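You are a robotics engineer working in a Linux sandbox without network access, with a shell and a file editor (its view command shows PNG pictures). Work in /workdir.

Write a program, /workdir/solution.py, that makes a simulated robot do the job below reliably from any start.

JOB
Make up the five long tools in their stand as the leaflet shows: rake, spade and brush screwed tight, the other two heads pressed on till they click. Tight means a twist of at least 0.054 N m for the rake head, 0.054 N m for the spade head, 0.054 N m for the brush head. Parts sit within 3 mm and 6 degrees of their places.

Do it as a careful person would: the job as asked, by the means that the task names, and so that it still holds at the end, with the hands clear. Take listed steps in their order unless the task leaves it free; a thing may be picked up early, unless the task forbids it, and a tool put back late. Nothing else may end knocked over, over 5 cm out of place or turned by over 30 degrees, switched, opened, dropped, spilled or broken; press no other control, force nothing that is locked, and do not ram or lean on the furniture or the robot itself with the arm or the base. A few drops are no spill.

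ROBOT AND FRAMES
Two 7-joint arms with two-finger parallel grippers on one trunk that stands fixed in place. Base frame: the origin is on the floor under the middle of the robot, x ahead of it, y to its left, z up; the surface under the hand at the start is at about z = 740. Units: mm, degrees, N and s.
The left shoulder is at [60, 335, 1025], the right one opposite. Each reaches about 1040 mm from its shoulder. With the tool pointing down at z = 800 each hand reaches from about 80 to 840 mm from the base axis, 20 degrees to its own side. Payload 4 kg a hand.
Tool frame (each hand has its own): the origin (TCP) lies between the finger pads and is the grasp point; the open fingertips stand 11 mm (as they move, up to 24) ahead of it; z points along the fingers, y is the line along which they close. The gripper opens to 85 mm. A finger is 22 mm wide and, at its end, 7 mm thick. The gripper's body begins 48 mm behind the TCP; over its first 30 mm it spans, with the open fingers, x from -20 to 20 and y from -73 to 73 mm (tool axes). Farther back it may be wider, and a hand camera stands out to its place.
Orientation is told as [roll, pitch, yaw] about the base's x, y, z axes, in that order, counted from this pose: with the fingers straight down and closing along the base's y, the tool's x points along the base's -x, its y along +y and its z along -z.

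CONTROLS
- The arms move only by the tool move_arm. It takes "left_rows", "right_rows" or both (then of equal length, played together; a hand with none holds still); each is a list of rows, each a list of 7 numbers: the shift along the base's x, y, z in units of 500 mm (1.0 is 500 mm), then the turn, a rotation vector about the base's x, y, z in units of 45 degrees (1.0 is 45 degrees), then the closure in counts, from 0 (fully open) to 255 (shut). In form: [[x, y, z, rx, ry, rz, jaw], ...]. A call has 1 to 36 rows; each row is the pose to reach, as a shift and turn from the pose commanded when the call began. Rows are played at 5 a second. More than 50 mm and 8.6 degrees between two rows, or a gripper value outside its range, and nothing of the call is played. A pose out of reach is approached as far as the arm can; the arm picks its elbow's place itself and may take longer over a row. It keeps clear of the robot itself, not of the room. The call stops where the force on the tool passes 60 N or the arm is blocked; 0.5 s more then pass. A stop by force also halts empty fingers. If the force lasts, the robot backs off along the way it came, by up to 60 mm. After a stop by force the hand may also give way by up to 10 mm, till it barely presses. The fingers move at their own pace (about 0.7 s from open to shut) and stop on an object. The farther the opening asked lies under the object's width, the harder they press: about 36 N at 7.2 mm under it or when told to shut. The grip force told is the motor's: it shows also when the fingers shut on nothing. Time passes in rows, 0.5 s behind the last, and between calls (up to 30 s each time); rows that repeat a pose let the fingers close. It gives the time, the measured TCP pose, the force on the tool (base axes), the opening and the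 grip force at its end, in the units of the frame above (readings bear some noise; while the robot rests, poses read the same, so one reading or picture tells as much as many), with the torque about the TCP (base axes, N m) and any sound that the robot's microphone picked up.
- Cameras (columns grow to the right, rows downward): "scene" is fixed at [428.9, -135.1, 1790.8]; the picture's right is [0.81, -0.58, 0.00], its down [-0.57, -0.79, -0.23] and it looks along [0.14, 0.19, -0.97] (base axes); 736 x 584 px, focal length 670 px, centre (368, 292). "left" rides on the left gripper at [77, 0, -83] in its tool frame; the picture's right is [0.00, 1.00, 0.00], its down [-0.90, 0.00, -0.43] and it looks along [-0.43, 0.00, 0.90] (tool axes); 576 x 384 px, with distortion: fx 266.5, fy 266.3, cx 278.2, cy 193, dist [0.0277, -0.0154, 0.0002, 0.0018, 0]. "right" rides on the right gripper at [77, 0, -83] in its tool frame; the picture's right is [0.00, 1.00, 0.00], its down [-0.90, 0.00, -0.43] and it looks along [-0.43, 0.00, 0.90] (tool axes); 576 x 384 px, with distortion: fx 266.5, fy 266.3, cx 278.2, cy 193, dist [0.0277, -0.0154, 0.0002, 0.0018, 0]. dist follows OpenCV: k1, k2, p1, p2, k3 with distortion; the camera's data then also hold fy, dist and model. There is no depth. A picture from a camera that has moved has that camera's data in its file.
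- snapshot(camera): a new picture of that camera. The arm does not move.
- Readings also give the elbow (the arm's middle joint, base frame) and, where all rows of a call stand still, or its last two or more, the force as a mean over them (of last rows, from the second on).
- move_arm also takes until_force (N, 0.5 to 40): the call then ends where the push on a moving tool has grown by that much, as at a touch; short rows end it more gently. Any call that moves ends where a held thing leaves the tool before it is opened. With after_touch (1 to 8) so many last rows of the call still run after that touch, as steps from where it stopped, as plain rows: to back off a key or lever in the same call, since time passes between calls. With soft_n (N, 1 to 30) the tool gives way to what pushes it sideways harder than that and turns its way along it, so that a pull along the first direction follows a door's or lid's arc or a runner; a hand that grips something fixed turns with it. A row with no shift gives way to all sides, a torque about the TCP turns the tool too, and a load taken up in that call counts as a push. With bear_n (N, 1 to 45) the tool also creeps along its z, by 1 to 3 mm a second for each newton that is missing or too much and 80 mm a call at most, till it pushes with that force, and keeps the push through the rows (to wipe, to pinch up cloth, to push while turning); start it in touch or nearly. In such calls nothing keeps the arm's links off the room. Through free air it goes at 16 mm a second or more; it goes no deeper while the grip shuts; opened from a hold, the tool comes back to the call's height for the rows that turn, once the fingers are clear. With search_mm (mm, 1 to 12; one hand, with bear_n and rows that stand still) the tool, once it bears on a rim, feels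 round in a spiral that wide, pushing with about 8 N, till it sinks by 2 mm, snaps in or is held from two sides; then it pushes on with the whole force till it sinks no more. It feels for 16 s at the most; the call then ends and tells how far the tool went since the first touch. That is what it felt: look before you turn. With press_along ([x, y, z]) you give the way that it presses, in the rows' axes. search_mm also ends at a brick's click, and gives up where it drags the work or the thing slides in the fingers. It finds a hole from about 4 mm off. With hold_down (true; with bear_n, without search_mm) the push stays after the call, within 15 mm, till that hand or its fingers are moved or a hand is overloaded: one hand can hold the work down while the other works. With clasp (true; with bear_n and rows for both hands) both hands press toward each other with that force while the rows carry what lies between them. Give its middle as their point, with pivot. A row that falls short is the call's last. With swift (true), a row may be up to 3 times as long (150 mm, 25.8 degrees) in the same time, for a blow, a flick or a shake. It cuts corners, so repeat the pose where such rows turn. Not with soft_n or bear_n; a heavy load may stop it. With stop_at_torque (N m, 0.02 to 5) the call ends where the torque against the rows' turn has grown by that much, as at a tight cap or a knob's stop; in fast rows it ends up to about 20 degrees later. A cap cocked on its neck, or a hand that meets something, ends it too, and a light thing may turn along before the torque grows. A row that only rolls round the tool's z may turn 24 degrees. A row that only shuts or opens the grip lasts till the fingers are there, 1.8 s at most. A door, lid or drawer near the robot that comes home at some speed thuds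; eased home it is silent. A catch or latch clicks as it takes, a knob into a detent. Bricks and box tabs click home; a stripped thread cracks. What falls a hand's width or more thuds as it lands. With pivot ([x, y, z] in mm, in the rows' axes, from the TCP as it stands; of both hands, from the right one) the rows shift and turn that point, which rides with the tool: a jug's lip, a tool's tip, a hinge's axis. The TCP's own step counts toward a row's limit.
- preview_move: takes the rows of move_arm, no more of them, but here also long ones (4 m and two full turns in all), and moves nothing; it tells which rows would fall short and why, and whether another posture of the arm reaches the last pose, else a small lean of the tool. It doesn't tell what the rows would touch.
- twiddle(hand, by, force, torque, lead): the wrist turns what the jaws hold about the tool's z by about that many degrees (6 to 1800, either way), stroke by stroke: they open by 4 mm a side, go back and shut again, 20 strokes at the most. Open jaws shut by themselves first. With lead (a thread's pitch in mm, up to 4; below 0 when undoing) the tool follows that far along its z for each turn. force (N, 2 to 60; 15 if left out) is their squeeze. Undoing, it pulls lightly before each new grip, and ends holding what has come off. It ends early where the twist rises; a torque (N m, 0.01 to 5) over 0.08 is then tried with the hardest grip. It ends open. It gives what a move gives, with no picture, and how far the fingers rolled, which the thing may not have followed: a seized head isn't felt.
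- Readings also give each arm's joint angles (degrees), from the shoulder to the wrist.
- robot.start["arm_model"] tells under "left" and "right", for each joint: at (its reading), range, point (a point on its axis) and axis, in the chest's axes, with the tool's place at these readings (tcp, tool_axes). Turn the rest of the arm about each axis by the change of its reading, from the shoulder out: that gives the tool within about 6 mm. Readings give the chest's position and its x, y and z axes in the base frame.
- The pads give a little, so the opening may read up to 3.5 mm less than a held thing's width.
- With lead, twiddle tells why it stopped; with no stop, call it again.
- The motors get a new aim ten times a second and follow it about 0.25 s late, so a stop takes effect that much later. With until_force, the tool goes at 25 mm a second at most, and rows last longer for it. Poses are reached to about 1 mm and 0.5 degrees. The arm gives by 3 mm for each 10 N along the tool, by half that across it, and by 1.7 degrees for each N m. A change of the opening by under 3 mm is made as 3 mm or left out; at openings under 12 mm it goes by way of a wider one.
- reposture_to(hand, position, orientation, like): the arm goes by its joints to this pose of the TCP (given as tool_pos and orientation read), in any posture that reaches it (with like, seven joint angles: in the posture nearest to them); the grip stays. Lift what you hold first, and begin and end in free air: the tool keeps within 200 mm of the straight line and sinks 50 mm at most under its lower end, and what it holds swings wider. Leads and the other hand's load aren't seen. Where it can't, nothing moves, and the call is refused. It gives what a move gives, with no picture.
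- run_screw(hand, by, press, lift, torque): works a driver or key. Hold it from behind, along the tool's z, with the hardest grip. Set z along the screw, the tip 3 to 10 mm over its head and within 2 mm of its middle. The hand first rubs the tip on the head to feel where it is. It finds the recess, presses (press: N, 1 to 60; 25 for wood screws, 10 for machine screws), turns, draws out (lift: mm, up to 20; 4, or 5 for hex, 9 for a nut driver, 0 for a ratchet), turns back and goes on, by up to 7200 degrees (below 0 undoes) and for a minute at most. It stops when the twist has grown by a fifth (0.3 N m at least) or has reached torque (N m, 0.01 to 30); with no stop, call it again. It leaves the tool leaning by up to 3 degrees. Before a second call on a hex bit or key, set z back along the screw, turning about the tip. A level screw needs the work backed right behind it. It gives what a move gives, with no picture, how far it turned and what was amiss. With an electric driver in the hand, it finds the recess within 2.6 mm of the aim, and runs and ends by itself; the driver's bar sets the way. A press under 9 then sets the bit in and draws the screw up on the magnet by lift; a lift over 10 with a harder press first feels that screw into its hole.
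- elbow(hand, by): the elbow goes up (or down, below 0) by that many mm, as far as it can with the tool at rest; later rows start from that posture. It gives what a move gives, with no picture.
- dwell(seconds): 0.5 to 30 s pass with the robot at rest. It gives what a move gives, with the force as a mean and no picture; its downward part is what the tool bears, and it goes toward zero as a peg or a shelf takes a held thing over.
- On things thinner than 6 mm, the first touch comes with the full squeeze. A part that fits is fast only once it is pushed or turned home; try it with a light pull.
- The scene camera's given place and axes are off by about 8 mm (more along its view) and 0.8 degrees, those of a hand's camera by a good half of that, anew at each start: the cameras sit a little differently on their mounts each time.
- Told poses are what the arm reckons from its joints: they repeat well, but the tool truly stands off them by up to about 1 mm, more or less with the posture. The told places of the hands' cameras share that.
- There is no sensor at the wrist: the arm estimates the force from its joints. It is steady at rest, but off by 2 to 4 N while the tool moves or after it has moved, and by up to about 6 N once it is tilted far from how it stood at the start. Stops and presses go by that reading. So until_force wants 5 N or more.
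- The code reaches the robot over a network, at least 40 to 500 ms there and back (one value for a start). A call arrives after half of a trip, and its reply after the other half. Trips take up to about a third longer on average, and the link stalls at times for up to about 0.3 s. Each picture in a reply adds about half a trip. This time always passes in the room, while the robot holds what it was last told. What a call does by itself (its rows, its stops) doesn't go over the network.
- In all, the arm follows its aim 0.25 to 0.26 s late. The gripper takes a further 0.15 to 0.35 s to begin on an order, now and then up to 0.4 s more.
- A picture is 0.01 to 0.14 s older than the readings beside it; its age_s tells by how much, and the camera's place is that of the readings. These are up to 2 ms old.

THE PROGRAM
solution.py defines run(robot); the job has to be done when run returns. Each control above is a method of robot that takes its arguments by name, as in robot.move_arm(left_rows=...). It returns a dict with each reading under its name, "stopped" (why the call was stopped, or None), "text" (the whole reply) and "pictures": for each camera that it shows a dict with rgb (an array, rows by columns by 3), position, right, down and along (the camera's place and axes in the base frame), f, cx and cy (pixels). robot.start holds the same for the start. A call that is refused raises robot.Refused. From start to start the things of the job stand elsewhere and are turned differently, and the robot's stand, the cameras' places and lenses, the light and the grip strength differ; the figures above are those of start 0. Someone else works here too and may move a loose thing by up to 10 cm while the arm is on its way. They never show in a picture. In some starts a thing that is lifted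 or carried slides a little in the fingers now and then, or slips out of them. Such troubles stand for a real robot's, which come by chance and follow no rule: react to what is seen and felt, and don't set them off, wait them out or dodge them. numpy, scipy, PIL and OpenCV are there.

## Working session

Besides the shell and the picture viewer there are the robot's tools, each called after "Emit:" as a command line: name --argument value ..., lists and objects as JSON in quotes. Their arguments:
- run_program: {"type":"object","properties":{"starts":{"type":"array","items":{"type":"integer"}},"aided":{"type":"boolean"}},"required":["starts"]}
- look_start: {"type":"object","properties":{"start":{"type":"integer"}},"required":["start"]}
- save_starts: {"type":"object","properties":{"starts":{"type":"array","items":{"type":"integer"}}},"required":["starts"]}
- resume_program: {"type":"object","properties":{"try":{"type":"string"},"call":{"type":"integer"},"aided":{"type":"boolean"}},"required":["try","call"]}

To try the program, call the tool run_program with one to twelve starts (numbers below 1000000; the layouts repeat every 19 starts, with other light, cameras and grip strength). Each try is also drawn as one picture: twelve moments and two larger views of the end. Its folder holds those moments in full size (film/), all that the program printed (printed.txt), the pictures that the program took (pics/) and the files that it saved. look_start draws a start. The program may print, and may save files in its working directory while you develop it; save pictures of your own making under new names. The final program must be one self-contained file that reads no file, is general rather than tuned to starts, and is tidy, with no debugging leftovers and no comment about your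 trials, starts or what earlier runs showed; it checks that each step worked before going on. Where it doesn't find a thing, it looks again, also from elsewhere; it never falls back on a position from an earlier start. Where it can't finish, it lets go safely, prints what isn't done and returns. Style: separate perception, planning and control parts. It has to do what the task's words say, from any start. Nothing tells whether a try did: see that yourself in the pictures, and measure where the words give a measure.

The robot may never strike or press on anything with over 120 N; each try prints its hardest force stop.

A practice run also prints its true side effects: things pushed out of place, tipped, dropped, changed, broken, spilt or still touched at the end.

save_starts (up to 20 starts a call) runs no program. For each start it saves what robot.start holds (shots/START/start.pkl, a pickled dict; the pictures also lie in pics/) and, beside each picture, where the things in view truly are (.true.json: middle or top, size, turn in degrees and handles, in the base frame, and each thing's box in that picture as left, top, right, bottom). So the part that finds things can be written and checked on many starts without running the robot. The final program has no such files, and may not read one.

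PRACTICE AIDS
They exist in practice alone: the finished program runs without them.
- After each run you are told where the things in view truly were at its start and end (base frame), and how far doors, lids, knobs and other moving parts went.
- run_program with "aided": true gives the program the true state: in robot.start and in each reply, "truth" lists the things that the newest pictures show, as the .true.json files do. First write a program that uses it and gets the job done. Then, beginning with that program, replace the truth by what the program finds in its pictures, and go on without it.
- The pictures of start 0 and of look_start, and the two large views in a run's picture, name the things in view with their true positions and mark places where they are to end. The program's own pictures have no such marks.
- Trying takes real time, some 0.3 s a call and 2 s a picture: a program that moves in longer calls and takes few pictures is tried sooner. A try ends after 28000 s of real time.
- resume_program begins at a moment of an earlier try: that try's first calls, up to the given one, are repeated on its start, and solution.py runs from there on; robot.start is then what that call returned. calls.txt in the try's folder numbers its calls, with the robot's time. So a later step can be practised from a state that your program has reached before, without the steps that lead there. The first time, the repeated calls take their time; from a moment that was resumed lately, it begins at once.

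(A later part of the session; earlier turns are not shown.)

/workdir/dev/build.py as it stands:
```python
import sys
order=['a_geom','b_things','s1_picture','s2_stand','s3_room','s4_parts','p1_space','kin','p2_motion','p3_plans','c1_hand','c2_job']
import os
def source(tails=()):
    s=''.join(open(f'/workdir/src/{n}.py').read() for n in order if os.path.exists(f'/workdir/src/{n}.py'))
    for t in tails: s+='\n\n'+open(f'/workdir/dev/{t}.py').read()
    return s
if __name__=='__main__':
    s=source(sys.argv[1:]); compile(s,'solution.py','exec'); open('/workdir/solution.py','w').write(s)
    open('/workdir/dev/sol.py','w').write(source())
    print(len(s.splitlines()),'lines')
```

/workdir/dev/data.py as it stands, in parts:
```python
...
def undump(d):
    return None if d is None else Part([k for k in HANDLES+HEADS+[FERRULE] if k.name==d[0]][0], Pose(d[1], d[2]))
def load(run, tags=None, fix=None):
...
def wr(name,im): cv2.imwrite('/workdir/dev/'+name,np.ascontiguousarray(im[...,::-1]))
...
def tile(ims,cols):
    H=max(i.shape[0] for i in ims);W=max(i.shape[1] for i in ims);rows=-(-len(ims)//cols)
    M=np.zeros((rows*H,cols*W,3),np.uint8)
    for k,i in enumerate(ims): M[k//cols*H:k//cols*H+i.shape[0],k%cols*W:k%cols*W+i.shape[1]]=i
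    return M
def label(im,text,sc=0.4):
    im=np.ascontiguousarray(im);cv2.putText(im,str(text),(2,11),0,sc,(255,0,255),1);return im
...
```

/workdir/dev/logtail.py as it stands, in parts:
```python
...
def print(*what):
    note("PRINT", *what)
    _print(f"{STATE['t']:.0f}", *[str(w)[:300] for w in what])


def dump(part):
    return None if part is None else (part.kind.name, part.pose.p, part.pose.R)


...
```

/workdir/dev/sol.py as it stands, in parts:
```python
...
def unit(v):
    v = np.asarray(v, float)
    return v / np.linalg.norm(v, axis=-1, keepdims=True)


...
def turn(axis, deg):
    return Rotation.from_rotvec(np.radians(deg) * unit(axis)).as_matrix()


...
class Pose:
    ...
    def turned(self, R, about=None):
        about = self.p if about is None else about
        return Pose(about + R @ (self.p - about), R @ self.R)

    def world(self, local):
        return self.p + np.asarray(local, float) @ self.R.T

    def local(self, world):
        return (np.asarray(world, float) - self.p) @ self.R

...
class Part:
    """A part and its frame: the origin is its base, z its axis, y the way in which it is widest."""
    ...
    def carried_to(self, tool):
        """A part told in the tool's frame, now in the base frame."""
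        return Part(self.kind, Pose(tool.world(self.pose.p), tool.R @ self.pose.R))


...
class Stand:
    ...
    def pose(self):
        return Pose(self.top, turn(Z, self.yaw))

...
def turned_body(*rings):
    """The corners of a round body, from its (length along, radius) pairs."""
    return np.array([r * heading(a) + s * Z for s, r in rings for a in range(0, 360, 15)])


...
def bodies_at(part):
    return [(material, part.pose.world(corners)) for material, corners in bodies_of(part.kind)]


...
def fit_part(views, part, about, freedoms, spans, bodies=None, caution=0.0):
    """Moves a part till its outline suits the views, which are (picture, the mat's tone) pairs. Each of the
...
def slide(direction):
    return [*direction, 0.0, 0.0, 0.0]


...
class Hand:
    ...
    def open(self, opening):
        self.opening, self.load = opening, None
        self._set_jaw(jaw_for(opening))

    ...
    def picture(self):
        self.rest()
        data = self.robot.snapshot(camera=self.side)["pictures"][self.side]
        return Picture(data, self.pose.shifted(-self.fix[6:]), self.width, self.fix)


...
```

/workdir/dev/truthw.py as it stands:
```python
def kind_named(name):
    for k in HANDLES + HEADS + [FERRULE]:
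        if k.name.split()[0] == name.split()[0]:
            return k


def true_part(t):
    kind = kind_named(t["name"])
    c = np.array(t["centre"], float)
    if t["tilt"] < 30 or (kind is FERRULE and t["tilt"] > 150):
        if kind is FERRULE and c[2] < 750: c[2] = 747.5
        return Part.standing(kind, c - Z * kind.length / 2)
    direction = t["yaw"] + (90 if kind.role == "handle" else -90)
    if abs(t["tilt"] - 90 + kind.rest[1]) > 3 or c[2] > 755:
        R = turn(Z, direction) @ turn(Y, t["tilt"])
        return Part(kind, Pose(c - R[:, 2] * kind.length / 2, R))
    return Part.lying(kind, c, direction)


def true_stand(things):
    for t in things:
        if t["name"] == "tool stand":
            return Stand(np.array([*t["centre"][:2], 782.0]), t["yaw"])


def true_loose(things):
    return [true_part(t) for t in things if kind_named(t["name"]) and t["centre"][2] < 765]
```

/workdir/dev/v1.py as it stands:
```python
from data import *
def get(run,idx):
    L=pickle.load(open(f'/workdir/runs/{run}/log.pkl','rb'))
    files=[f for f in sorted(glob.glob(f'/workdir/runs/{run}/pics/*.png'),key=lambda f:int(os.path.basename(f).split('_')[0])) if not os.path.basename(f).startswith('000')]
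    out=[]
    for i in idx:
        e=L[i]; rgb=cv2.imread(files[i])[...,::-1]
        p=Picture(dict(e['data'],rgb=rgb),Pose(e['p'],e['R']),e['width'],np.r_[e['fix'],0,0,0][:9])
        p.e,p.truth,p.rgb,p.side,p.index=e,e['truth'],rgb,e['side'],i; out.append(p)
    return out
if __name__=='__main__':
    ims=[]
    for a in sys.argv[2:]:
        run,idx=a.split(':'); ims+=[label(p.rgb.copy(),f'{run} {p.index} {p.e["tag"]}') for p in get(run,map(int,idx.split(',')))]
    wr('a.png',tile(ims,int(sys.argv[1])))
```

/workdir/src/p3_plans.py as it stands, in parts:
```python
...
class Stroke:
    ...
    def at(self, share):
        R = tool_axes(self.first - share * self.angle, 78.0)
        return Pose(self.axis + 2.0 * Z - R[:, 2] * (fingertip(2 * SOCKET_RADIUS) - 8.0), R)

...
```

```bash
cd /workdir; cat src/p3_plans.py
```

```text
# ======================================================================================================
# Planning: looks, grasps, and the ways into the stand
# ======================================================================================================

CAMERA_AXIS = unit([-0.43, 0.0, 0.90])
STRAIGHT_DOWN = 25.5    # the lean at which a hand's camera looks straight down
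TABLE_GAP = 1.5         # left between the fingers and the table
SCREW_OPENING = 22.0


def look_pose(target, distance, camera_side=0.0, lean=STRAIGHT_DOWN):
    R = tool_axes(camera_side, lean)
    return Pose(target - R @ (distance * CAMERA_AXIS + CAMERA_PLACE), R)


def close_looks(part):
    """Lists of poses for a look at a part from above and, to tell how high a raised part is, for one at a slant."""
    return [[look_pose(part.middle, distance, side, lean) for distance in (230.0, 300.0, 370.0)
             for side in (0.0, 40.0, -40.0) for lean in leans]
            for leans in [(STRAIGHT_DOWN, 12.0, 40.0), (55.0, -5.0)][:1 + part.raised]]


def inspection(stand, slot, distance=235.0, side=0.0, lean=62.0):
    """From here the camera sees one whole tool and the marks on the stand."""
    return look_pose(stand.hole(slot) + 55.0 * Z, distance, stand.inward + side, lean)


def between(a, b, count):
    shift, twist = a.way_to(b)
    return [Pose(a.p + share * shift, Rotation.from_rotvec(share * twist, degrees=True).as_matrix() @ a.R)
            for share in np.linspace(0.0, 1.0, count)]


@dataclass(frozen=True)
class Style:
    """A way of taking a part."""
    side: float         # the bearing of the camera from a lying part's tip, or from a standing part's face
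    lean: float
    play: float         # the room between each finger and the part
    askew: float = 0.0  # the angle by which the fingers will swing the part into line
    back: float = 0.0   # how much nearer to its base than usual the part is taken; below 0, a head goes by its bulk
    high: float = 0.0   # how much less deep than usual the fingers go
    roll: float = 0.0   # the hand's tilt towards one finger


@dataclass(frozen=True, eq=False)
class Grasp:
    """Where the fingers take a part, how wide they are before and after, and how it then sits in the tool's frame."""
    pose: Pose
    opening: float
    width: float
    held: Part
    style: Style = None
    cost: float = 0.0

    @property
    def hover(self):
        return self.pose.shifted(-90.0 * self.pose.R[:, 2])

    @property
    def lifted(self):
        return self.pose.shifted(45.0 * Z)


def grasp_of(part, style, cost=0.0):
    kind, sin, cos = part.kind, np.sin(np.radians(style.lean)), np.cos(np.radians(style.lean))
    tip_height = TABLE_GAP + style.high + FINGER_HALF_WIDTH * abs(sin)
    width = kind.width if style.back >= 0.0 else 2 * kind.bulk[0]
    if part.steep:
        facing = bearing(part.pose.R[:, 0]) + style.side
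        model = Part.standing(kind, part.pose.p, facing) if part.axis[2] > 0 else part
        foot = part.at(0.0 if part.axis[2] > 0 else kind.hold)
        tip = foot + heading(facing) * FINGER_HALF_WIDTH * cos * np.sign(sin) + tip_height * Z
    else:
        flat, hold = Part.lying(kind, part.middle, bearing(part.axis)), kind.hold - style.back
        model = Part(kind, flat.pose.turned(turn(Z, style.askew), flat.at(min(hold - 9.0, kind.length - 7.5))))
        facing = bearing(model.axis) + style.side
        rise, slant = flat.at(7.0)[2] - TABLE - tip_height, sin * np.cos(np.radians(style.side))
        edge = min((FINGER_HALF_WIDTH - rise * slant) / cos, rise * cos / slant if slant > 0.01 else np.inf)
        tip = (model.at(hold) - heading(bearing(model.axis)) * edge) * [1, 1, 0] + (TABLE + tip_height) * Z
    R = tool_axes(facing, style.lean)
    pose = Pose(tip - R[:, 2] * fingertip(width), R)
    if style.roll:
        pose = pose.turned(turn(model.axis, style.roll), model.at(7.0))
    held = model.rolled(90.0 * part.on_edge).held_by(pose)
    if part.raised and not part.steep:
        tilt = turn(np.cross(part.axis, Z), part.slope - flat.slope)
        pose = pose.turned(tilt, flat.middle).shifted(part.middle - flat.middle)
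    return Grasp(pose, width + 2 * style.play, width, held, style, cost)


@lru_cache(maxsize=None)
def suited(kind, style):
    """A style for a lying part, drawn back along a head's socket till the fingers miss its bulk. None if that
    leaves too little to hold, or if the open fingers would land on the part."""
    part = Part.lying(kind, np.zeros(2), 0.0)
    whole, bulk = Space(part_blocks(part)), Space(part_blocks(part)[-1:])
    by_socket = kind.role == "head" and style.back >= 0.0
    for back in np.arange(8.0 if by_socket else 1.0):
        grasp = grasp_of(part, replace(style, back=style.back + back))
        wide, shut = (placed(hand_shape(round(opening)), grasp.pose.p, grasp.pose.R) for opening in (grasp.opening, grasp.width))
        if whole.room(wide) > 1.5 and (not by_socket or bulk.room(shut) > 0.5):
            return grasp.style
    return None


def grasps_in(part, styles, cost_of):
    """The grasps in those of the styles that suit a part, the best first."""
    styles = styles if part.steep else filter(None, (suited(part.kind, style) for style in styles))
    return sorted((grasp_of(part, style, cost_of(style)) for style in styles), key=lambda grasp: grasp.cost)


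def fitting_grasps(part):
    """Grasps with which a part can go straight into the stand."""
    if part.raised:
        return []
    if part.steep:
        leans = (38.0, 46.0, 54.0, 33.0)
        styles = [Style(side, lean, play) for lean in leans for side in np.arange(0.0, 360.0, 15.0) for play in (7.0, 4.0)]
    else:   # upright fingers reach deepest round a head's thin socket
        leans = (0.0, -5.0, -12.0, -19.0) if part.kind.role == "head" else (-12.0, -5.0, -19.0)
        styles = [Style(0.0, lean, play, askew) for lean in leans for play in (6.0, 4.0)
                  for askew in ((0.0, 180.0) if part.kind is FERRULE else (0.0,))]
    weight = 3.0 if part.kind.role == "head" else 1.0
    return grasps_in(part, styles, lambda style: weight * abs(style.lean - leans[0]) + 4 * (7.0 - style.play))


def moving_grasps(part):
    """Grasps that only have to bring a part to a better spot on the table."""
    spare = 2.0 if part.raised else 0.0     # its height is less well known
    if part.steep:
        leans = (12.0, -12.0, 25.0, 38.0, 52.0) if part.axis[2] > 0 else (-12.0, -25.0, -38.0)
        styles = [Style(side, lean, play, high=spare + high) for lean in leans for side in np.arange(0.0, 360.0, 20.0)
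                  for play, high in ((7.0, 0.0), (4.0, 0.0), (4.0, 2.0))]
    else:
        bulky = part.kind in (TAMPER, WIPER) and not part.on_edge
        backs = (0.0, 20.0, 38.0) if part.kind.role == "handle" else (0.0, -27.0) if bulky else (0.0,)
        styles = [Style(side, lean, play, askew, back, spare + high, roll)
                  for lean in (0.0, 12.0, -12.0, 25.0, 38.0, 52.0) for side in (0.0, 180.0)
                  for askew in (0.0, 15.0, -15.0, 30.0, -30.0)
                  for play, high, roll in ((11.0, 0.0, 0.0), (6.0, 0.0, 0.0), (6.0, 2.0, 0.0), (5.0, 3.0, 12.0), (5.0, 3.0, -12.0))
                  for back in backs if back >= 0.0 or not askew]     # cork and sponge would jam, not swing
    return grasps_in(part, styles, lambda style: abs(style.lean) / 4 + 15 * abs(style.back) / part.kind.hold + abs(style.askew)
                     + abs(style.roll) + 3 * (11.0 - style.play) + 5 * style.high)


def release_of(held, width):
    """The grasp that sets a held part on the table as it would rest there, or as near to that as the hand can.
    A wiper that is held on edge is tipped so far that it falls flat."""
    kind, opening = held.kind, width + 14.0

    def unrest(tool):
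        part = held.carried_to(tool)
        on_edge = max(abs(part.pose.R[2, 1]) - 0.5, 0.0) if kind is WIPER else 0.0
        slope = min(abs(part.slope - kind.rest[1]), 90.0 - part.slope if kind is FERRULE else np.inf)
        return slope + 100 * on_edge + 10 * abs(tool.R[2, 1])

    tool = min((Pose(np.zeros(3), tool_axes(0.0, lean, roll)) for lean in np.arange(-20.0, 55.0)
                for roll in (0.0, 12.0, -12.0, 45.0, -45.0)), key=unrest)
    fingers = tool.world(np.concatenate(finger_bodies(width) + finger_bodies(opening))) - TABLE_GAP * Z
    lowest = np.concatenate([fingers, *corners_of([held.carried_to(tool)])])[:, 2].min()
    return Grasp(tool.shifted((TABLE - lowest) * Z), opening, width, held)


def carrying(held, goal):
    """The tool pose that brings a held part to where `goal` is."""
    R = goal.pose.R @ held.pose.R.T
    return Pose(goal.pose.p - R @ held.pose.p, R)


@dataclass(frozen=True, eq=False)
class Fitting:
    """The tool poses of a part's way into the stand."""
    home: Pose
    drop: float         # how far above its home the part is clear of the stand and the handle
    rise: float         # how far the open fingers go up as they leave; they duck under the bulk of a head
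    swing: float

    @staticmethod
    def of(held, seated, swing):
        seated = Part(seated.kind, seated.pose.turned(turn(Z, swing)))
        drop, rise = {"handle": (HOLE_DEPTH, 15.0), "ferrule": (HANDLES[0].length - GRIP_LENGTH, 15.0),
                      "head": (10.0, -15.0)}[seated.kind.role]
        return Fitting(carrying(held, seated), drop, rise, swing)

    @property
    def away(self):
        return -heading(bearing(self.home.R[:, 2]))

    @property
    def above(self):
        return self.home.shifted((self.drop + 6.0) * Z)

    @property
    def entry(self):
        return self.above.shifted(10.0 * Z)

    @property
    def approach(self):
        return self.entry.shifted(55.0 * self.away)

    @property
    def withdrawn(self):
        return self.home.shifted(60.0 * self.away + self.rise * Z)

    def sightings(self, dot):
        """From these the camera sees both the held part and the marks on the stand."""
        lean = np.degrees(np.arccos(-self.home.R[2, 2]))
        return [look_pose(dot, distance, bearing(-self.away), min(lean, most))
                for most in (62.0, 53.0) for distance in (215.0, 250.0, 290.0)]


@dataclass(frozen=True, eq=False)
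class Stroke:
    """A clockwise swing of the level hand round the socket of a head."""
    axis: np.ndarray
    first: float
    last: float

    @property
    def angle(self):
        return self.first - self.last

    def at(self, share):
        R = tool_axes(self.first - share * self.angle, 78.0)
        return Pose(self.axis + 2.0 * Z - R[:, 2] * (fingertip(2 * SOCKET_RADIUS) - 8.0), R)

    def through(self, start, end):
        count = int(np.ceil(abs(end - start) * self.angle / 8.0))
        return [self.at(share) for share in np.linspace(start, end, count + 1)[1:]]

    @property
    def entry(self):
        return self.at(0.5).shifted(-55.0 * self.at(0.5).R[:, 2])


@dataclass(frozen=True, eq=False)
class Press:
    """The level hand with shut fingers over the top of a head."""
    axis: np.ndarray
    length: float
    side: float

    @property
    def over(self):
        R = tool_axes(self.side, 78.0)
        return Pose(self.axis + (self.length + FINGER_HALF_WIDTH + 14.0) * Z - R[:, 2] * (fingertip(0.0) - 3.0), R)

    @property
    def entry(self):
        return self.over.shifted(-55.0 * heading(self.side))


class Planner:
    """Plans for one arm in the world as it is known, while the other arm rests."""

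    def __init__(self, chain, q, world, others=()):
        self.chain, self.q, self.world, self.others = chain, q, world, list(others)

    def reach(self, opening, load=None, world=None):
        return Reach(self.chain, obstacles(world or self.world) + self.others, opening, load)

    def look(self, poses):
        """Postures for those of the poses that are in reach and free for the open hand."""
        reach = self.reach(85.0)
        for pose in poses:
            if self.chain.stretch(pose) > 10.0 and reach.hand_room([pose]) > 15.0:
                yield from (q for _, q in reach.postures([pose], self.q)[:2])

    def pick(self, part, grasp, margin=2.5):
        """(cost, posture) over the part for a grasp, or None."""
        poses = [grasp.hover, grasp.pose, grasp.lifted]
        if min(self.chain.stretch(pose) for pose in poses) < 10.0:
            return None
        reach = self.reach(grasp.opening, world=self.world.without(part))
        room = reach.hand_room(between(grasp.hover, grasp.pose, 7) + between(grasp.pose, grasp.lifted, 4))
        postures = reach.postures(poses, self.q) if room > margin else []
        doubt = 5 * max(8.0 - room, 0.0) + 40 * self.world.missed.count((part.kind, grasp.style.side, grasp.style.lean))
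        return (grasp.cost + postures[0][0] + doubt, postures[0][1]) if postures else None

    def fit(self, held, slot, aside=0.0):
        """(cost, fitting, postures to sight it from) for bringing a held part into the stand, or None."""
        kind, world = held.kind, self.world
        near = self.reach(kind.width + 14.0, world=replace(world, fitted={f for f in world.fitted if f[1] != slot}))
        laden, found = self.reach(kind.width, held), []
        round_part = kind in (FERRULE, BRUSH, TAMPER)
        swings = (15.0, 30.0) if round_part else (3.0, 10.0, 20.0, 30.0) if kind.screwed else ()
        for swing in (0.0, *np.outer(swings, (1, -1)).flat):
            fitting = Fitting.of(held, world.stand.seated(kind, slot), swing)
            poses = [fitting.approach, fitting.above, fitting.home, fitting.withdrawn]
            sightings = fitting.sightings(world.stand.dot(slot) + aside * heading(world.stand.yaw))
            for sighting in sightings if near.hand_room(poses) > 5.0 else ():
                clear = laden.hand_room([sighting]) > 12.0 and laden.hand_room(between(sighting, poses[0], 6)) > 5.0
                postures = near.postures([sighting, *poses], self.q) if clear else []
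                if postures:
                    found.append((postures[0][0] + abs(swing) * (1 if round_part else 15), fitting, [q for _, q in postures]))
                    break
            if found and (found[-1][0] < 45.0 or not round_part):
                break
        return min(found, key=lambda plan: plan[0], default=None)

    def fitting_cost(self, held, slot):
        """The cost of fitting a part that is yet to be taken, or None. A blade may turn out to lie rolled."""
        rolls = (0.0, -9.0, 9.0) if held.kind.screwed and held.kind.bladed else (0.0,)
        plans = [self.fit(held.rolled(roll), slot) for roll in rolls]
        return plans[0] and max(plan[0] if plan else 500.0 for plan in plans)

    def pick_and_fit(self, part, slot):
        """(cost, grasp, posture) for the best grasp that takes a part straight into the stand, or None."""
        best, fits = None, {}
        for grasp in fitting_grasps(part):
            if best is not None and grasp.cost > best[0] - 15.0:
                break
            pick, lean = self.pick(part, grasp), grasp.style.lean
            if pick is not None and lean not in fits:
                fits[lean] = self.fitting_cost(grasp.held, slot)
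            if pick is not None and fits[lean] is not None and (best is None or pick[0] < best[0]):
                best = (pick[0], grasp, pick[1], fits[lean])
        return None if best is None else (best[0] + best[3], best[1], best[2])

    def pick_to_move(self, part):
        """(cost, grasp, posture) for the best grasp that gets a part off its spot, or None."""
        best = None
        for grasp in moving_grasps(part):
            if best is not None and grasp.cost > best[0] - 15.0:
                break
            pick = self.pick(part, grasp)
            if pick is not None and (best is None or pick[0] < best[0]):
                best = (pick[0], grasp, pick[1])
        return best

    def put_down(self, held, width, suits):
        """Yields (part, grasp, posture) for free spots where a held part can be let go."""
        world, grasp, kind = self.world, release_of(held, width), held.kind
        part = held.carried_to(grasp.pose)
        reach, space = self.reach(grasp.opening), Space(obstacles(world)[1:])
        stands, choices = kind is FERRULE and part.steep, []
        spots = grid(np.arange(world.front + 50.0, 780.0, 30.0), np.arange(world.border + 40.0, world.wall - 60.0, 30.0), 0.0)
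        spots = spots.reshape(-1, 3)
        for direction in np.arange(-135.0, 181.0, 45.0):
            shape = usual_shapes(kind)[1] if stands else Part.lying(kind, np.zeros(2), direction)
            spheres = placed(part_shape(shape), spots, np.eye(3))
            room = np.minimum(space.room(spheres), spheres[..., 0].min(axis=1) - world.front - 20.0)
            costs = np.linalg.norm(spots[:, :2] - [540.0, 0.6 * self.chain.shoulder[1]], axis=1) - 4 * room.clip(0, 50)
            choices += [(costs[i] + abs(direction) / 2, direction, Part(kind, shape.pose.shifted(spots[i])))
                        for i in np.flatnonzero(room > 10.0)]
        for _, direction, there in sorted(choices, key=lambda choice: choice[0])[:200]:
            spin_by = turn(Z, direction - (0.0 if stands else bearing(part.axis)))
            moved = replace(grasp, pose=grasp.pose.turned(spin_by, part.middle).shifted((there.middle - part.middle) * [1, 1, 0]))
            poses = [moved.lifted, moved.pose, moved.hover]
            postures = reach.postures(poses, self.q) if reach.hand_room(poses) > 8.0 else []
            if postures and suits(there):
                yield there, moved, postures[0][1]

    def lead_in(self, slot, side, poses):
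        """(cost, posture) for looking at a tool, such that the arm can go on from there through some poses."""
        reach = self.reach(85.0)
        for distance in (235.0, 270.0):
            view = inspection(self.world.stand, slot, distance, side - self.world.stand.inward)
            postures = reach.postures([view, *poses], self.q) if reach.hand_room([view]) > 15.0 else []
            if postures:
                return postures
        return []

    def screwing(self, head):
        """(cost, stroke, postures to look from) for the widest stroke round a head on its stud, or None."""
        world, axis = self.world, self.world.stand.seated(head, head.slot).pose.p
        reach = self.reach(SCREW_OPENING, world=replace(world, fitted={f for f in world.fitted if f[1] != head.slot}))
        sides = world.stand.inward + np.arange(50.0, -51.0, -5.0)
        poses = [Stroke(axis, side, side).at(0.0) for side in sides]
        free = [reach.hand_room([pose]) > 6.0 and self.chain.stretch(pose) > 10.0 for pose in poses]
        strokes = [Stroke(axis, sides[a], sides[b]) for a in range(len(sides)) for b in range(a + 6, len(sides))
                   if all(free[a:b + 1])]
        for stroke in sorted(strokes, key=lambda stroke: -stroke.angle):
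            poses = [stroke.entry, *map(stroke.at, (0.5, 0.0, 0.5, 1.0))]
            postures = self.lead_in(head.slot, stroke.last + stroke.angle / 2, poses)
            if postures:
                return postures[0][0] - stroke.angle, stroke, [q for _, q in postures]
        return None

    def pressing(self, head):
        """(cost, press, postures to look from) for pressing a head on, or None."""
        axis = self.world.stand.seated(head, head.slot).pose.p
        for side in self.world.stand.inward + np.array([0.0, 20.0, -20.0]):
            press = Press(axis, head.length, side)
            postures = self.lead_in(head.slot, side, [press.entry, press.over])
            if postures:
                return postures[0][0], press, [q for _, q in postures]
        return None
```

```bash
cd /workdir/dev; python build.py >/dev/null; cat > t81.py <<'EOF'
from data import *
rows=[]
for run in sorted(glob.glob('/workdir/runs/0[234]*')):
    n=int(os.path.basename(run)[:3])
    if n<24 or not os.path.exists(run+'/log.pkl'): continue
    try: L=pickle.load(open(run+'/log.pkl','rb'))
    except Exception as e: continue
    seq=0; prev=None
    for i,e in enumerate(L):
        if e.get('tag')!='check_hold' or e['load'] is None or not e['truth']: seq=0; continue
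        held=undump(e['load'])
        if held.kind.role!='head': continue
        ts=[t for t in e['truth'] if t['name'].split()[0]==held.kind.name]
        if not ts: continue
        t=ts[0]; fix=np.r_[e['fix'],0,0,0][:9]
        tool=Pose(e['p']+fix[6:],e['R'])
        c=tool.local(np.array(t['centre'],float))
        if np.linalg.norm(c)>60: continue
        best=None
        for a in np.arange(-150,150.):
            p=Part(held.kind,held.pose.turned(turn(Y,a),held.at(7.0)))
            tilt=np.degrees(np.arccos((tool.R@p.axis)[2].clip(-1,1)))
            cost=abs(tilt-t['tilt'])+0.3*np.linalg.norm((p.middle-c)[[0,2]])
            if best is None or cost<best[0]: best=(cost,a,p)
        p=best[2]; base=c-p.axis*held.kind.length/2
        rows.append(dict(run=os.path.basename(run),i=i,kind=held.kind.name,seq=seq,a=best[1],base=base,axis=p.axis,held=e['load'],w=e['width']))
        seq+=1
pickle.dump(rows,open('tips.pkl','wb'))
print(len(rows))
import collections
for k in ('rake','spade','brush','tamper','wiper'):
    r=[x for x in rows if x['kind']==k and x['seq']<2]
    print(k,len(r),np.percentile([x['a'] for x in r],[2,10,50,90,98]))
last=None
for x in rows:
    if abs(x['a'])>9:
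        if last!=(x['run'],x['kind'],x['i']-1): print(); print(x['run'],x['kind'],'i',x['i'],'seq',x['seq'],end=': ')
        print(int(x['a']),end=' ')
        last=(x['run'],x['kind'],x['i'])
EOF
python t81.py
```

```text
964
rake 110 [-2.46  1.    1.    2.    3.  ]
spade 103 [-19.   0.   0.   1.   1.]
brush 99 [-2.04 -1.    0.    0.    0.  ]
tamper 114 [-23.    -1.     0.     0.    12.84]
wiper 108 [0.  0.  0.  0.3 1. ]

028_start12 tamper i 115 seq 0: -62 
028_start12 tamper i 146 seq 1: 17 
028_start2 tamper i 76 seq 1: 17 
041_start12 rake i 55 seq 1: -33 
043_start200 brush i 72 seq 0: -41 
044_start216 tamper i 90 seq 0: -23 -23 23 23 23 23 23 23 23 23 23 64 23 23 23 23 23 23 23 23 23 64 23 23 23 23 23 23 23 23 23 64 23 23 23 22 22 22 22 22 22 63 22 22 22 22 22 22 23 22 22 
044_start216 tamper i 152 seq 1: -17 -18 
044_start216 tamper i 163 seq 0: 18 -38 
044_start216 tamper i 176 seq 1: -16 -16 -16 
044_start216 tamper i 225 seq 50: 11 
044_start216 tamper i 257 seq 22: 10 10 10 10 10 10 10 11 10 -11 10 10 10 10 10 10 10 10 10 -11 10 10 10 10 10 10 10 10 10 
044_start219 spade i 84 seq 0: -19 -19 -18 
044_start222 spade i 72 seq 1: -21 
044_start222 spade i 84 seq 0: -33 
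044_start222 wiper i 116 seq 1: -78 -91 -91 -91 -92 -92 -92 -92 -95 -95 -94 -94 -94 -94 -94 
```

```bash
cd /workdir/dev; cat > t82.py <<'EOF'
from v1 import *
rows=pickle.load(open('tips.pkl','rb'))
cache={}
def pic_of(x): return get(x['run'],[x['i']])[0]
ANG=np.arange(-110,71,10.)
def curve(picture,held):
    part,(x,y,z),views=held.carried_to(picture.tool),picture.tool.R.T,[(picture,None)]
    pivot=part.at(7.0); out=[]
    for a in ANG:
        p=Part(part.kind,part.pose.turned(turn(y,a),pivot))
        upward=np.cross(y,unit(p.middle-picture.eye.p))
        out.append(fit_part(views,p,pivot,[slide(y),slide(upward)],[3.0,9.0],caution=0.005)[0])
    return np.array(out)
if __name__=='__main__':
    tip=[x for x in rows if abs(x['a'])>9 and not(x['run']=='044_start216') and x['seq']<3]
    rng=np.random.default_rng(0)
    nor=[x for x in rows if abs(x['a'])<5 and x['run'][:3]>='041']; nor=[nor[i] for i in rng.choice(len(nor),14,replace=False)]
    print(' '*30,' '.join(f'{a:4.0f}' for a in ANG))
    ims=[]
    for x in tip+nor:
        p=pic_of(x); t=time.time(); c=curve(p,undump(x['held']))
        print(f"{x['run'][:3]}_{x['run'][9:]:4s}{x['kind']:7s}{x['i']:4d} s{min(x['seq'],9)} {x['a']:5.0f}  ",' '.join(f'{100*v:3.0f}'+('*' if v==c.max() else ' ') for v in c))
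        if x in tip if False else abs(x['a'])>9: ims.append(label(cv2.resize(p.rgb[90:290,178:378],None,fx=1.5,fy=1.5),f"{x['run']} {x['i']} {x['a']}"))
    print(time.time()-t); wr('a.png',tile(ims,5))
EOF
python t82.py
```

```text
                               -110 -100  -90  -80  -70  -60  -50  -40  -30  -20  -10    0   10   20   30   40   50   60   70
028_12  tamper  115 s0   -62    38   33   34   36   38   61*  49   40   25   32   25   25   29   26   29   29   24   17   31 
028_12  tamper  146 s1    17    29   34   32   43   47   40   35   36   35   42   51   66*  58   50   47   28   22   18   18 
028_2   tamper   76 s1    17    29   27   35   36   39   41   42   36   42   43   53   56   57*  50   45   26   24   22   19 
041_12  rake     55 s1   -33    50   52   41   40   49   58*  56   58   56   47   43   41   42   43   41   42   35   43   32 
043_200 brush    72 s0   -41    54   56   54   55   54   59   64   67*  65   63   56   45   52   44   39   35   43   48   40 
044_219 spade    84 s0   -19    42   49   42   38   31   31   34   37   43   56*  52   47   41   39   32   43   32   36   35 
044_219 spade    85 s1   -19    52   59   43   34   34   34   31   40   48   68*  60   56   57   51   39   34   39   39   34 
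044_219 spade    86 s2   -18    56   53   45   37   31   34   32   39   49   62*  52   51   52   43   40   35   34   40   38 
044_222 spade    72 s1   -21    53   57   41   36   35   35   32   37   51   68*  57   48   47   47   40   34   32   48   37 
044_222 spade    84 s0   -33    48   55*  37   28   29   29   34   51   51   45   34   33   34   43   37   35   27   44   33 
044_222 wiper   116 s1   -78    36   46   41   51   47   45   50   51*  47   41   38   38   39   39   36   38   28   29   35 
044_222 wiper   117 s2   -91    46   48   48   52   58*  50   45   48   46   49   48   49   52   52   45   41   34   23   25 
041_12  brush    84 s2     1    49   56   46   55   48   49   52   55   59   63   65   72*  64   62   61   59   53   50   48 
043_201 spade    63 s0     1    49   38   44   33   37   38   36   39   47   57   66   68   68*  49   34   36   34   33   36 
044_220 tamper  101 s0     0    38   37   34   34   36   40   40   41   39   46   50   59*  55   45   38   35   35   17   22 
044_216 spade    64 s2     0    45   51   51   44   41   40   40   38   42   54   69   72*  67   57   46   38   41   44   41 
044_217 brush    88 s2     0    49   51   47   46   50   48   52   54   52   57   64   72*  63   62   65   51   48   42   44 
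043_202 tamper   88 s0    -1    34   31   28   29   29   28   31   31   31   32   41   48*  46   38   32   23   19   15   12 
044_209 rake     56 s1     3    33   38   40   42   41   43   50   50   52   53   59   60*  59   49   40   40   33   32   32 
044_209 rake     55 s0     3    46   37   43   39   40   39   43   44   49   51   60   64*  61   43   37   37   31   37   38 
041_8   wiper    84 s1     0    27   23   22   21   26   28   28   31   41   41   46   59*  50   44   39   31   26   24   21 
044_216 tamper  182 s7     0    41   42   37   38   37   39   44   42   42   43   44   48   51*  40   38   43   38   37   31 
041_11  brush    79 s0    -1    46   44   47   46   45   47   49   49   50   54   58   68*  67   59   61   46   49   43   47 
041_10  tamper   84 s0     0    35   31   32   36   35   38   38   38   35   40   49   57   57*  48   41   31   28   16   21 
044_216 tamper  404 s9     4    35   41   38   33   34   32   32   33   36   37   38   40   44*  42   39   41   41   29   22 
044_215 tamper   90 s1     0    28   30   30   32   30   34   34   34   34   36   47   56*  54   45   40   30   21   20   18 
0.09794378280639648
```

View /workdir/dev/a.png

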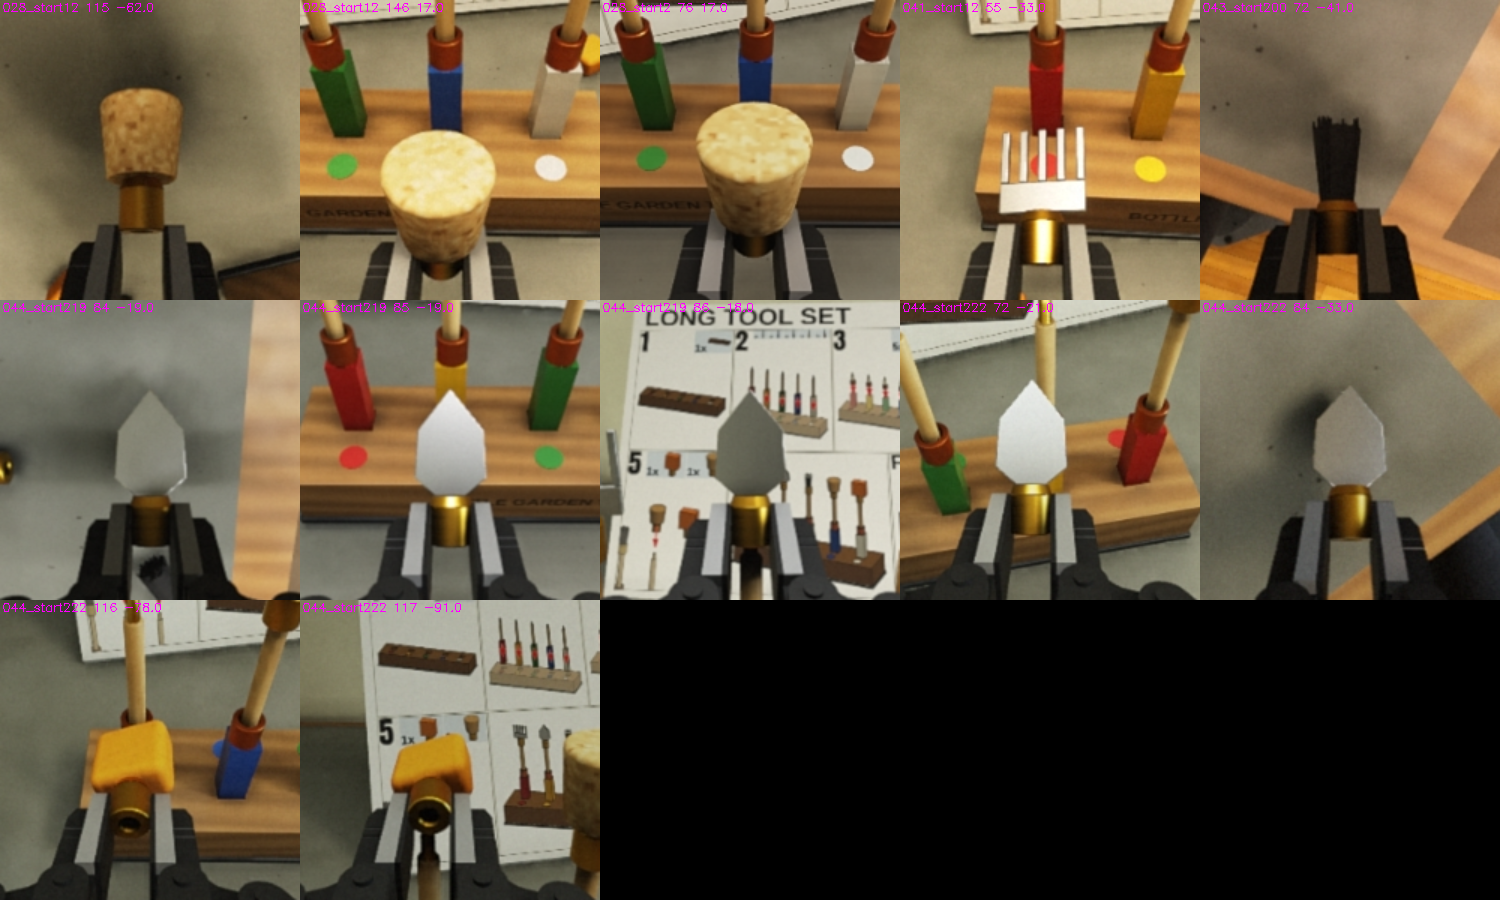

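```bash
cd /workdir/dev; cat > t83.py <<'EOF'
from t82 import *
import itertools
res=[]
for run,g in itertools.groupby([x for x in rows if x['run'][:3]>='026' and not (x['run']=='044_start216' and x['i']>80)],key=lambda x:x['run']):
    g=[x for x in g if x['seq']<4]
    for x,p in zip(g,get(run,[x['i'] for x in g])):
        res.append((x,curve(p,undump(x['held']))))
pickle.dump(res,open('curves.pkl','wb'))
EOF
time python t83.py; cat > t84.py <<'EOF'
import pickle,numpy as np
ANG=np.arange(-110,71,10.)
res=pickle.load(open('curves.pkl','rb'))
for k in ('rake','spade','brush','tamper','wiper'):
    r=[(x,c) for x,c in res if x['kind']==k and abs(x['a'])<6]
    m=np.array([c[abs(ANG)>=20].max()-c[ANG==0][0] for x,c in r])
    m2=np.array([c[abs(ANG)>=20].max()-c[abs(ANG)<=10].max() for x,c in r])
    q=np.array([c[ANG==0][0] for x,c in r])
    print(k,len(r),'margin',np.sort(m)[-6:].round(2),'m2',np.sort(m2)[-4:].round(2),'q low',np.sort(q)[:5].round(2))
    for j in np.argsort(-m)[:3]:
        x,c=r[j]; print('    ',x['run'],x['i'],x['seq'],x['a'],'best',ANG[c.argmax()],round(m[j],2),'base moved',(x['base']-x['held'][1]).round(1))
EOF
python t84.py
```

```text
rake 147 margin [-0.03 -0.03 -0.02 -0.01 -0.01 -0.  ] m2 [-0.03 -0.02 -0.02 -0.01] q low [0.52 0.53 0.53 0.54 0.54]
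     041_start11 65 1 1.0 best -10.0 -0.0 base moved [0.2 1.7 0.2]
     044_start222 63 1 1.0 best -10.0 -0.01 base moved [-0.8  0.8 -0.7]
     044_start219 79 3 1.0 best -10.0 -0.01 base moved [-1.2 -0.9 -0.2]
spade 133 margin [0.   0.01 0.01 0.01 0.01 0.02] m2 [-0.    0.    0.01  0.01] q low [0.47 0.49 0.5  0.51 0.52]
     030_start85 67 1 1.0 best -20.0 0.02 base moved [-0.3 -2.3  0.4]
     028_start7 58 0 0.0 best -20.0 0.01 base moved [ 2.9  0.8 -1.2]
     043_start203 69 0 1.0 best -100.0 0.01 base moved [3.6 0.2 0.6]
brush 128 margin [-0.03 -0.02 -0.02 -0.02 -0.02 -0.02] m2 [-0.02 -0.02 -0.02 -0.02] q low [0.57 0.57 0.58 0.59 0.6 ]
     044_start213 78 0 -1.0 best 0.0 -0.02 base moved [ 0.2  0.8 -1.1]
     043_start200 82 0 0.0 best 0.0 -0.02 base moved [-1.4  0.3 -0. ]
     030_start85 71 0 0.0 best 0.0 -0.02 base moved [-0.2 -0.1 -0.1]
tamper 127 margin [0.02 0.03 0.04 0.04 0.05 0.06] m2 [0.02 0.03 0.05 0.06] q low [0.34 0.37 0.38 0.39 0.39]
     043_start202 90 2 0.0 best -80.0 0.06 base moved [-1.  -0.1 -3.1]
     044_start216 78 2 -2.0 best -110.0 0.05 base moved [ 1.4 -0.8 -3. ]
     043_start205 76 2 0.0 best 10.0 0.04 base moved [ 1.4 -0.6 -1.2]
wiper 139 margin [-0.09 -0.08 -0.08 -0.07 -0.06 -0.01] m2 [-0.08 -0.07 -0.06 -0.01] q low [0.55 0.57 0.57 0.57 0.57]
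     044_start209 83 2 1.0 best 0.0 -0.01 base moved [-0.1  0.1 -1.6]
     041_start11 93 2 0.0 best 0.0 -0.06 base moved [ 0.2  0.9 -1. ]
     043_start205 82 2 0.0 best 0.0 -0.07 base moved [ 1.6 -0.4 -1.9]
real	1m23.056s
user	1m22.366s
sys	0m0.260s
```

```bash
cd /workdir/dev; cat > t85.py <<'EOF'
import t82
from t82 import *
import itertools
def curve(picture,held):
    part,(x,y,z),views=held.carried_to(picture.tool),picture.tool.R.T,[(picture,None)]
    pivot=part.at(7.0); out=[]
    for a in ANG:
        p=Part(part.kind,part.pose.turned(turn(y,a),pivot))
        upward=np.cross(y,unit(p.middle-picture.eye.p))
        bodies=bodies_at(p)+[("bore",p.pose.world(turned_body((0.0,3.3))))]
        out.append(fit_part(views,p,pivot,[slide(y),slide(upward)],[3.0,9.0],bodies,caution=0.005)[0])
    return np.array(out)
res=[]
for run,g in itertools.groupby([x for x in rows if x['run'][:3]>='026' and not (x['run']=='044_start216' and x['i']>80)],key=lambda x:x['run']):
    g=[x for x in g if x['seq']<4 or abs(x['a'])>9]
    for x,p in zip(g,get(run,[x['i'] for x in g])):
        res.append((x,curve(p,undump(x['held']))))
pickle.dump(res,open('curves.pkl','wb'))
for x,c in res:
    if abs(x['a'])>9: print(x['run'],x['kind'],x['a'],'best',ANG[c.argmax()],c.max().round(2),'margin',(c[abs(ANG)>=20].max()-c[ANG==0][0]).round(2))
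for k in ('rake','spade','brush','tamper','wiper'):
    r=[(x,c) for x,c in res if x['kind']==k and abs(x['a'])<6]
    print(k,np.sort([c[abs(ANG)>=20].max()-max(c[ANG==0][0],0.42) for x,c in r])[-5:].round(2))
EOF
python t85.py
```

```text
028_start12 tamper -62.0 best -60.0 0.59 margin 0.34
028_start12 tamper 17.0 best 0.0 0.66 margin -0.16
028_start2 tamper 17.0 best 10.0 0.58 margin -0.06
041_start12 rake -33.0 best -60.0 0.57 margin 0.16
043_start200 brush -41.0 best -40.0 0.68 margin 0.22
044_start219 spade -19.0 best -20.0 0.56 margin 0.09
044_start219 spade -19.0 best -20.0 0.68 margin 0.12
044_start219 spade -18.0 best -20.0 0.61 margin 0.11
044_start222 spade -21.0 best -20.0 0.68 margin 0.2
044_start222 spade -33.0 best -100.0 0.56 margin 0.23
044_start222 wiper -78.0 best -40.0 0.53 margin 0.15
044_start222 wiper -91.0 best -70.0 0.56 margin 0.06
044_start222 wiper -91.0 best -70.0 0.56 margin 0.08
044_start222 wiper -91.0 best -70.0 0.56 margin 0.04
044_start222 wiper -92.0 best -70.0 0.52 margin 0.07
044_start222 wiper -92.0 best -80.0 0.53 margin 0.01
044_start222 wiper -92.0 best -70.0 0.53 margin 0.06
044_start222 wiper -92.0 best -70.0 0.54 margin 0.03
044_start222 wiper -95.0 best -70.0 0.55 margin 0.08
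044_start222 wiper -95.0 best -80.0 0.56 margin 0.05
044_start222 wiper -94.0 best -60.0 0.49 margin 0.11
044_start222 wiper -94.0 best -80.0 0.55 margin 0.11
044_start222 wiper -94.0 best -80.0 0.56 margin 0.11
044_start222 wiper -94.0 best -80.0 0.54 margin 0.08
044_start222 wiper -94.0 best -80.0 0.52 margin 0.08
rake [-0.03 -0.02 -0.01 -0.   -0.  ]
spade [0.01 0.01 0.01 0.01 0.06]
brush [-0.02 -0.02 -0.02 -0.02 -0.01]
tamper [0.   0.01 0.01 0.02 0.04]
wiper [-0.09 -0.08 -0.08 -0.06 -0.02]
```

```bash
cd /workdir; grep -n "REACH\|^XS\|XS, YS" src/*.py; sed -n 1,40p src/s2_stand.py; cat src/p1_space.py | sed -n 60,127p; cd dev; python v1.py 3 044_start222:135,136,137,138,139,140
```

```text
src/s2_stand.py:13:CELL, REACH = 2.0, 890.0
src/s2_stand.py:14:XS, YS = np.arange(300.0, 1040.0, CELL), np.arange(-560.0, 740.0, CELL)
src/s2_stand.py:20:    points, total, highest, weights = grid(XS, YS, z), 0.0, 0.0, 1e-9
src/s4_parts.py:123:    places = grid(XS, YS, level)
src/s4_parts.py:125:    within = (places[..., :2] > [world.front - 15.0, world.border - 130.0]) & (places[..., :2] < [REACH, world.wall - 5.0])


# ======================================================================================================
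# Perception: the stand, the cameras' true places, and the bounds of the workplace
# ======================================================================================================

# The step in tone from the stand's wood to each of its dots, and to a hole.
DOT_STEPS = unit([[0.15, -0.8, -0.45], [0.2, 0.45, -0.45], [-0.85, 0.05, -0.05], [-0.7, -0.05, 0.7], [0.15, 0.45, 0.9]])
HOLE_STEP = unit([-1.0, -0.9, -0.6])
MARKS = [(np.array([(slot - 2) * HOLE_PITCH, DOT_ROW, 0.6]), DOT_STEPS[slot]) for slot in SLOTS] + \
        [(np.array([(slot - 2) * HOLE_PITCH, HOLE_ROW, 0.0]), HOLE_STEP) for slot in SLOTS]
BARE_WOOD = 17.0    # of the table's top, round the mat
CELL, REACH = 2.0, 890.0
XS, YS = np.arange(300.0, 1040.0, CELL), np.arange(-560.0, 740.0, CELL)


def blend(pictures, z, maps_of):
    """Maps over the level z from the pictures' own: their mean, in which the nearest pictures count most, their
    highest values, and where any is known."""
    points, total, highest, weights = grid(XS, YS, z), 0.0, 0.0, 1e-9
    for picture in pictures:
        tones, seen = picture.sample(points)
        seen, maps = cv2.erode(seen.astype(np.uint8), np.ones((3, 3))), np.array(maps_of(picture, tones))
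        weight = (seen * (300.0 / np.linalg.norm(points - picture.eye.p, axis=-1)) ** 8).astype(np.float32)
        total, highest, weights = total + maps * weight, np.maximum(highest, maps * seen), weights + weight
    return total / weights, highest, weights > 1e-4


def find_stand(pictures):
    """Looks all over for the row of dots and holes."""
    def spots(_, tones):
        middle = cv2.blur(tones, (5, 5))
        steps = np.array([middle - shifted(cv2.blur(tones, (2, 2)), *(6.5 * heading(a)[:2])) for a in range(0, 360, 45)])
        return [np.sort(steps @ np.float32(step), axis=0)[1].clip(0.0, 0.3) for step in (*DOT_STEPS, HOLE_STEP)]

    maps = [cv2.GaussianBlur(cv2.dilate(image, np.ones((2, 2))), (0, 0), 1.0)
            for image in blend(pictures, TABLE + STAND_HEIGHT, spots)[0]]
    found = []
    for yaw in np.arange(-180.0, 180.0, 3.0):
        score = sum(shifted(maps[min(i, 5)], *(turn(Z, yaw) @ place / CELL)[:2]) * (1.0 if i < 5 else 0.4)
def arm_shape(joints):
    """Upper arm and forearm as spheres, from the joints' points."""
    shoulder, elbow, wrist = (joints[..., i, None, :] for i in (1, 3, 5))
    share = np.linspace(0.25, 1.0, 6)[:, None]
    centres = np.concatenate([shoulder + share * (elbow - shoulder), elbow + share * (wrist - elbow)], -2)
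    return np.concatenate([centres, np.full(centres.shape[:-1] + (1,), 62.0)], -1)


def block(pose, low, high, rounding=0.0):
    """An obstacle: the box between two corners of a frame, grown all round by `rounding`."""
    low, high = np.array(low, float), np.array(high, float)
    return pose.world((low + high) / 2), pose.R, (high - low) / 2, rounding


def part_blocks(part):
    kind, (w, t) = part.kind, part.kind.bulk
    if kind.role == "handle":
        return [block(part.pose, [-t, -w, 0], [t, w, GRIP_LENGTH]),
                block(part.pose, [0, 0, GRIP_LENGTH], [0, 0, kind.length - SHAFT_RADIUS], SHAFT_RADIUS)]
    if kind.role == "ferrule":
        return [block(part.pose, [-3, -3, 4], [3, 3, kind.length - 4], 5.0)]
    return [block(part.pose, [-3, -3, 3], [3, 3, 16], 4.0),
            block(part.pose, [3 - t, 3 - w, 19], [t - 3, w - 3, kind.length - 2], 3.0)]


def stand_block(stand):
    return block(stand.pose, [*-STAND_HALF, -STAND_HEIGHT], [*STAND_HALF, 0.0])


def room_blocks(world):
    floor = Pose(np.zeros(3), np.eye(3))
    foot, lean, half = world.leaflet
    sheet = Pose(np.array([*foot, TABLE]), turn(Z, lean) @ turn(Y, 90.0 - LEAFLET_SLOPE))
    return [block(floor, [world.front - 20, -2000, 0], [2000, 2000, TABLE - 8]),
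            block(floor, [-1000, world.wall, 0], [2000, 2000, 3000], 10.0),
            block(floor, [world.front, -2000, 0], [2000, world.border - 150, TABLE + 170]),
            block(floor, [-200, -430, 0], [160, 430, 900], 10.0),
            block(sheet, [0, -half, -50], [150, half, LEAFLET_LENGTH], 6.0)]


def obstacles(world):
    blocks = room_blocks(world) + [b for part in world.loose for b in part_blocks(part)]
    if world.stand is not None:
        blocks += [stand_block(world.stand)] + [b for part in world.in_stand() for b in part_blocks(part)]
    return blocks


def arm_blocks(chain, q):
    """An arm at rest, as an obstacle for the other one."""
    p, R, joints, _ = chain.forward(q)
    hand = np.r_[beads([0, 0, -20], [0, 0, -20], 75, 1), beads([25, 0, -100], [0, 0, -260], 85, 3)]
    return [(ball[:3], np.eye(3), np.zeros(3), ball[3]) for ball in np.r_[placed(hand, p, R), arm_shape(joints)[2:]]]


class Space:
    """Tells how much room there is between spheres and a set of obstacles."""

    def __init__(self, blocks):
        centres, R, self.half, self.rounding = (np.array(column, np.float32) for column in zip(*blocks))
        self.axes = R.transpose(1, 2, 0).reshape(3, -1)
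        self.offsets = np.einsum("mi,mij->jm", centres, R)

    def room(self, spheres):
        spheres = spheres.astype(np.float32)
        local = (spheres[..., :3] @ self.axes).reshape(spheres.shape[:-1] + self.offsets.shape) - self.offsets
        out = np.abs(local) - self.half.T
        distance = np.sqrt(np.square(np.maximum(out, 0)).sum(-2)) + np.minimum(out.max(-2), 0) - self.rounding
        return (distance.min(-1) - spheres[..., 3]).min(-1)
```

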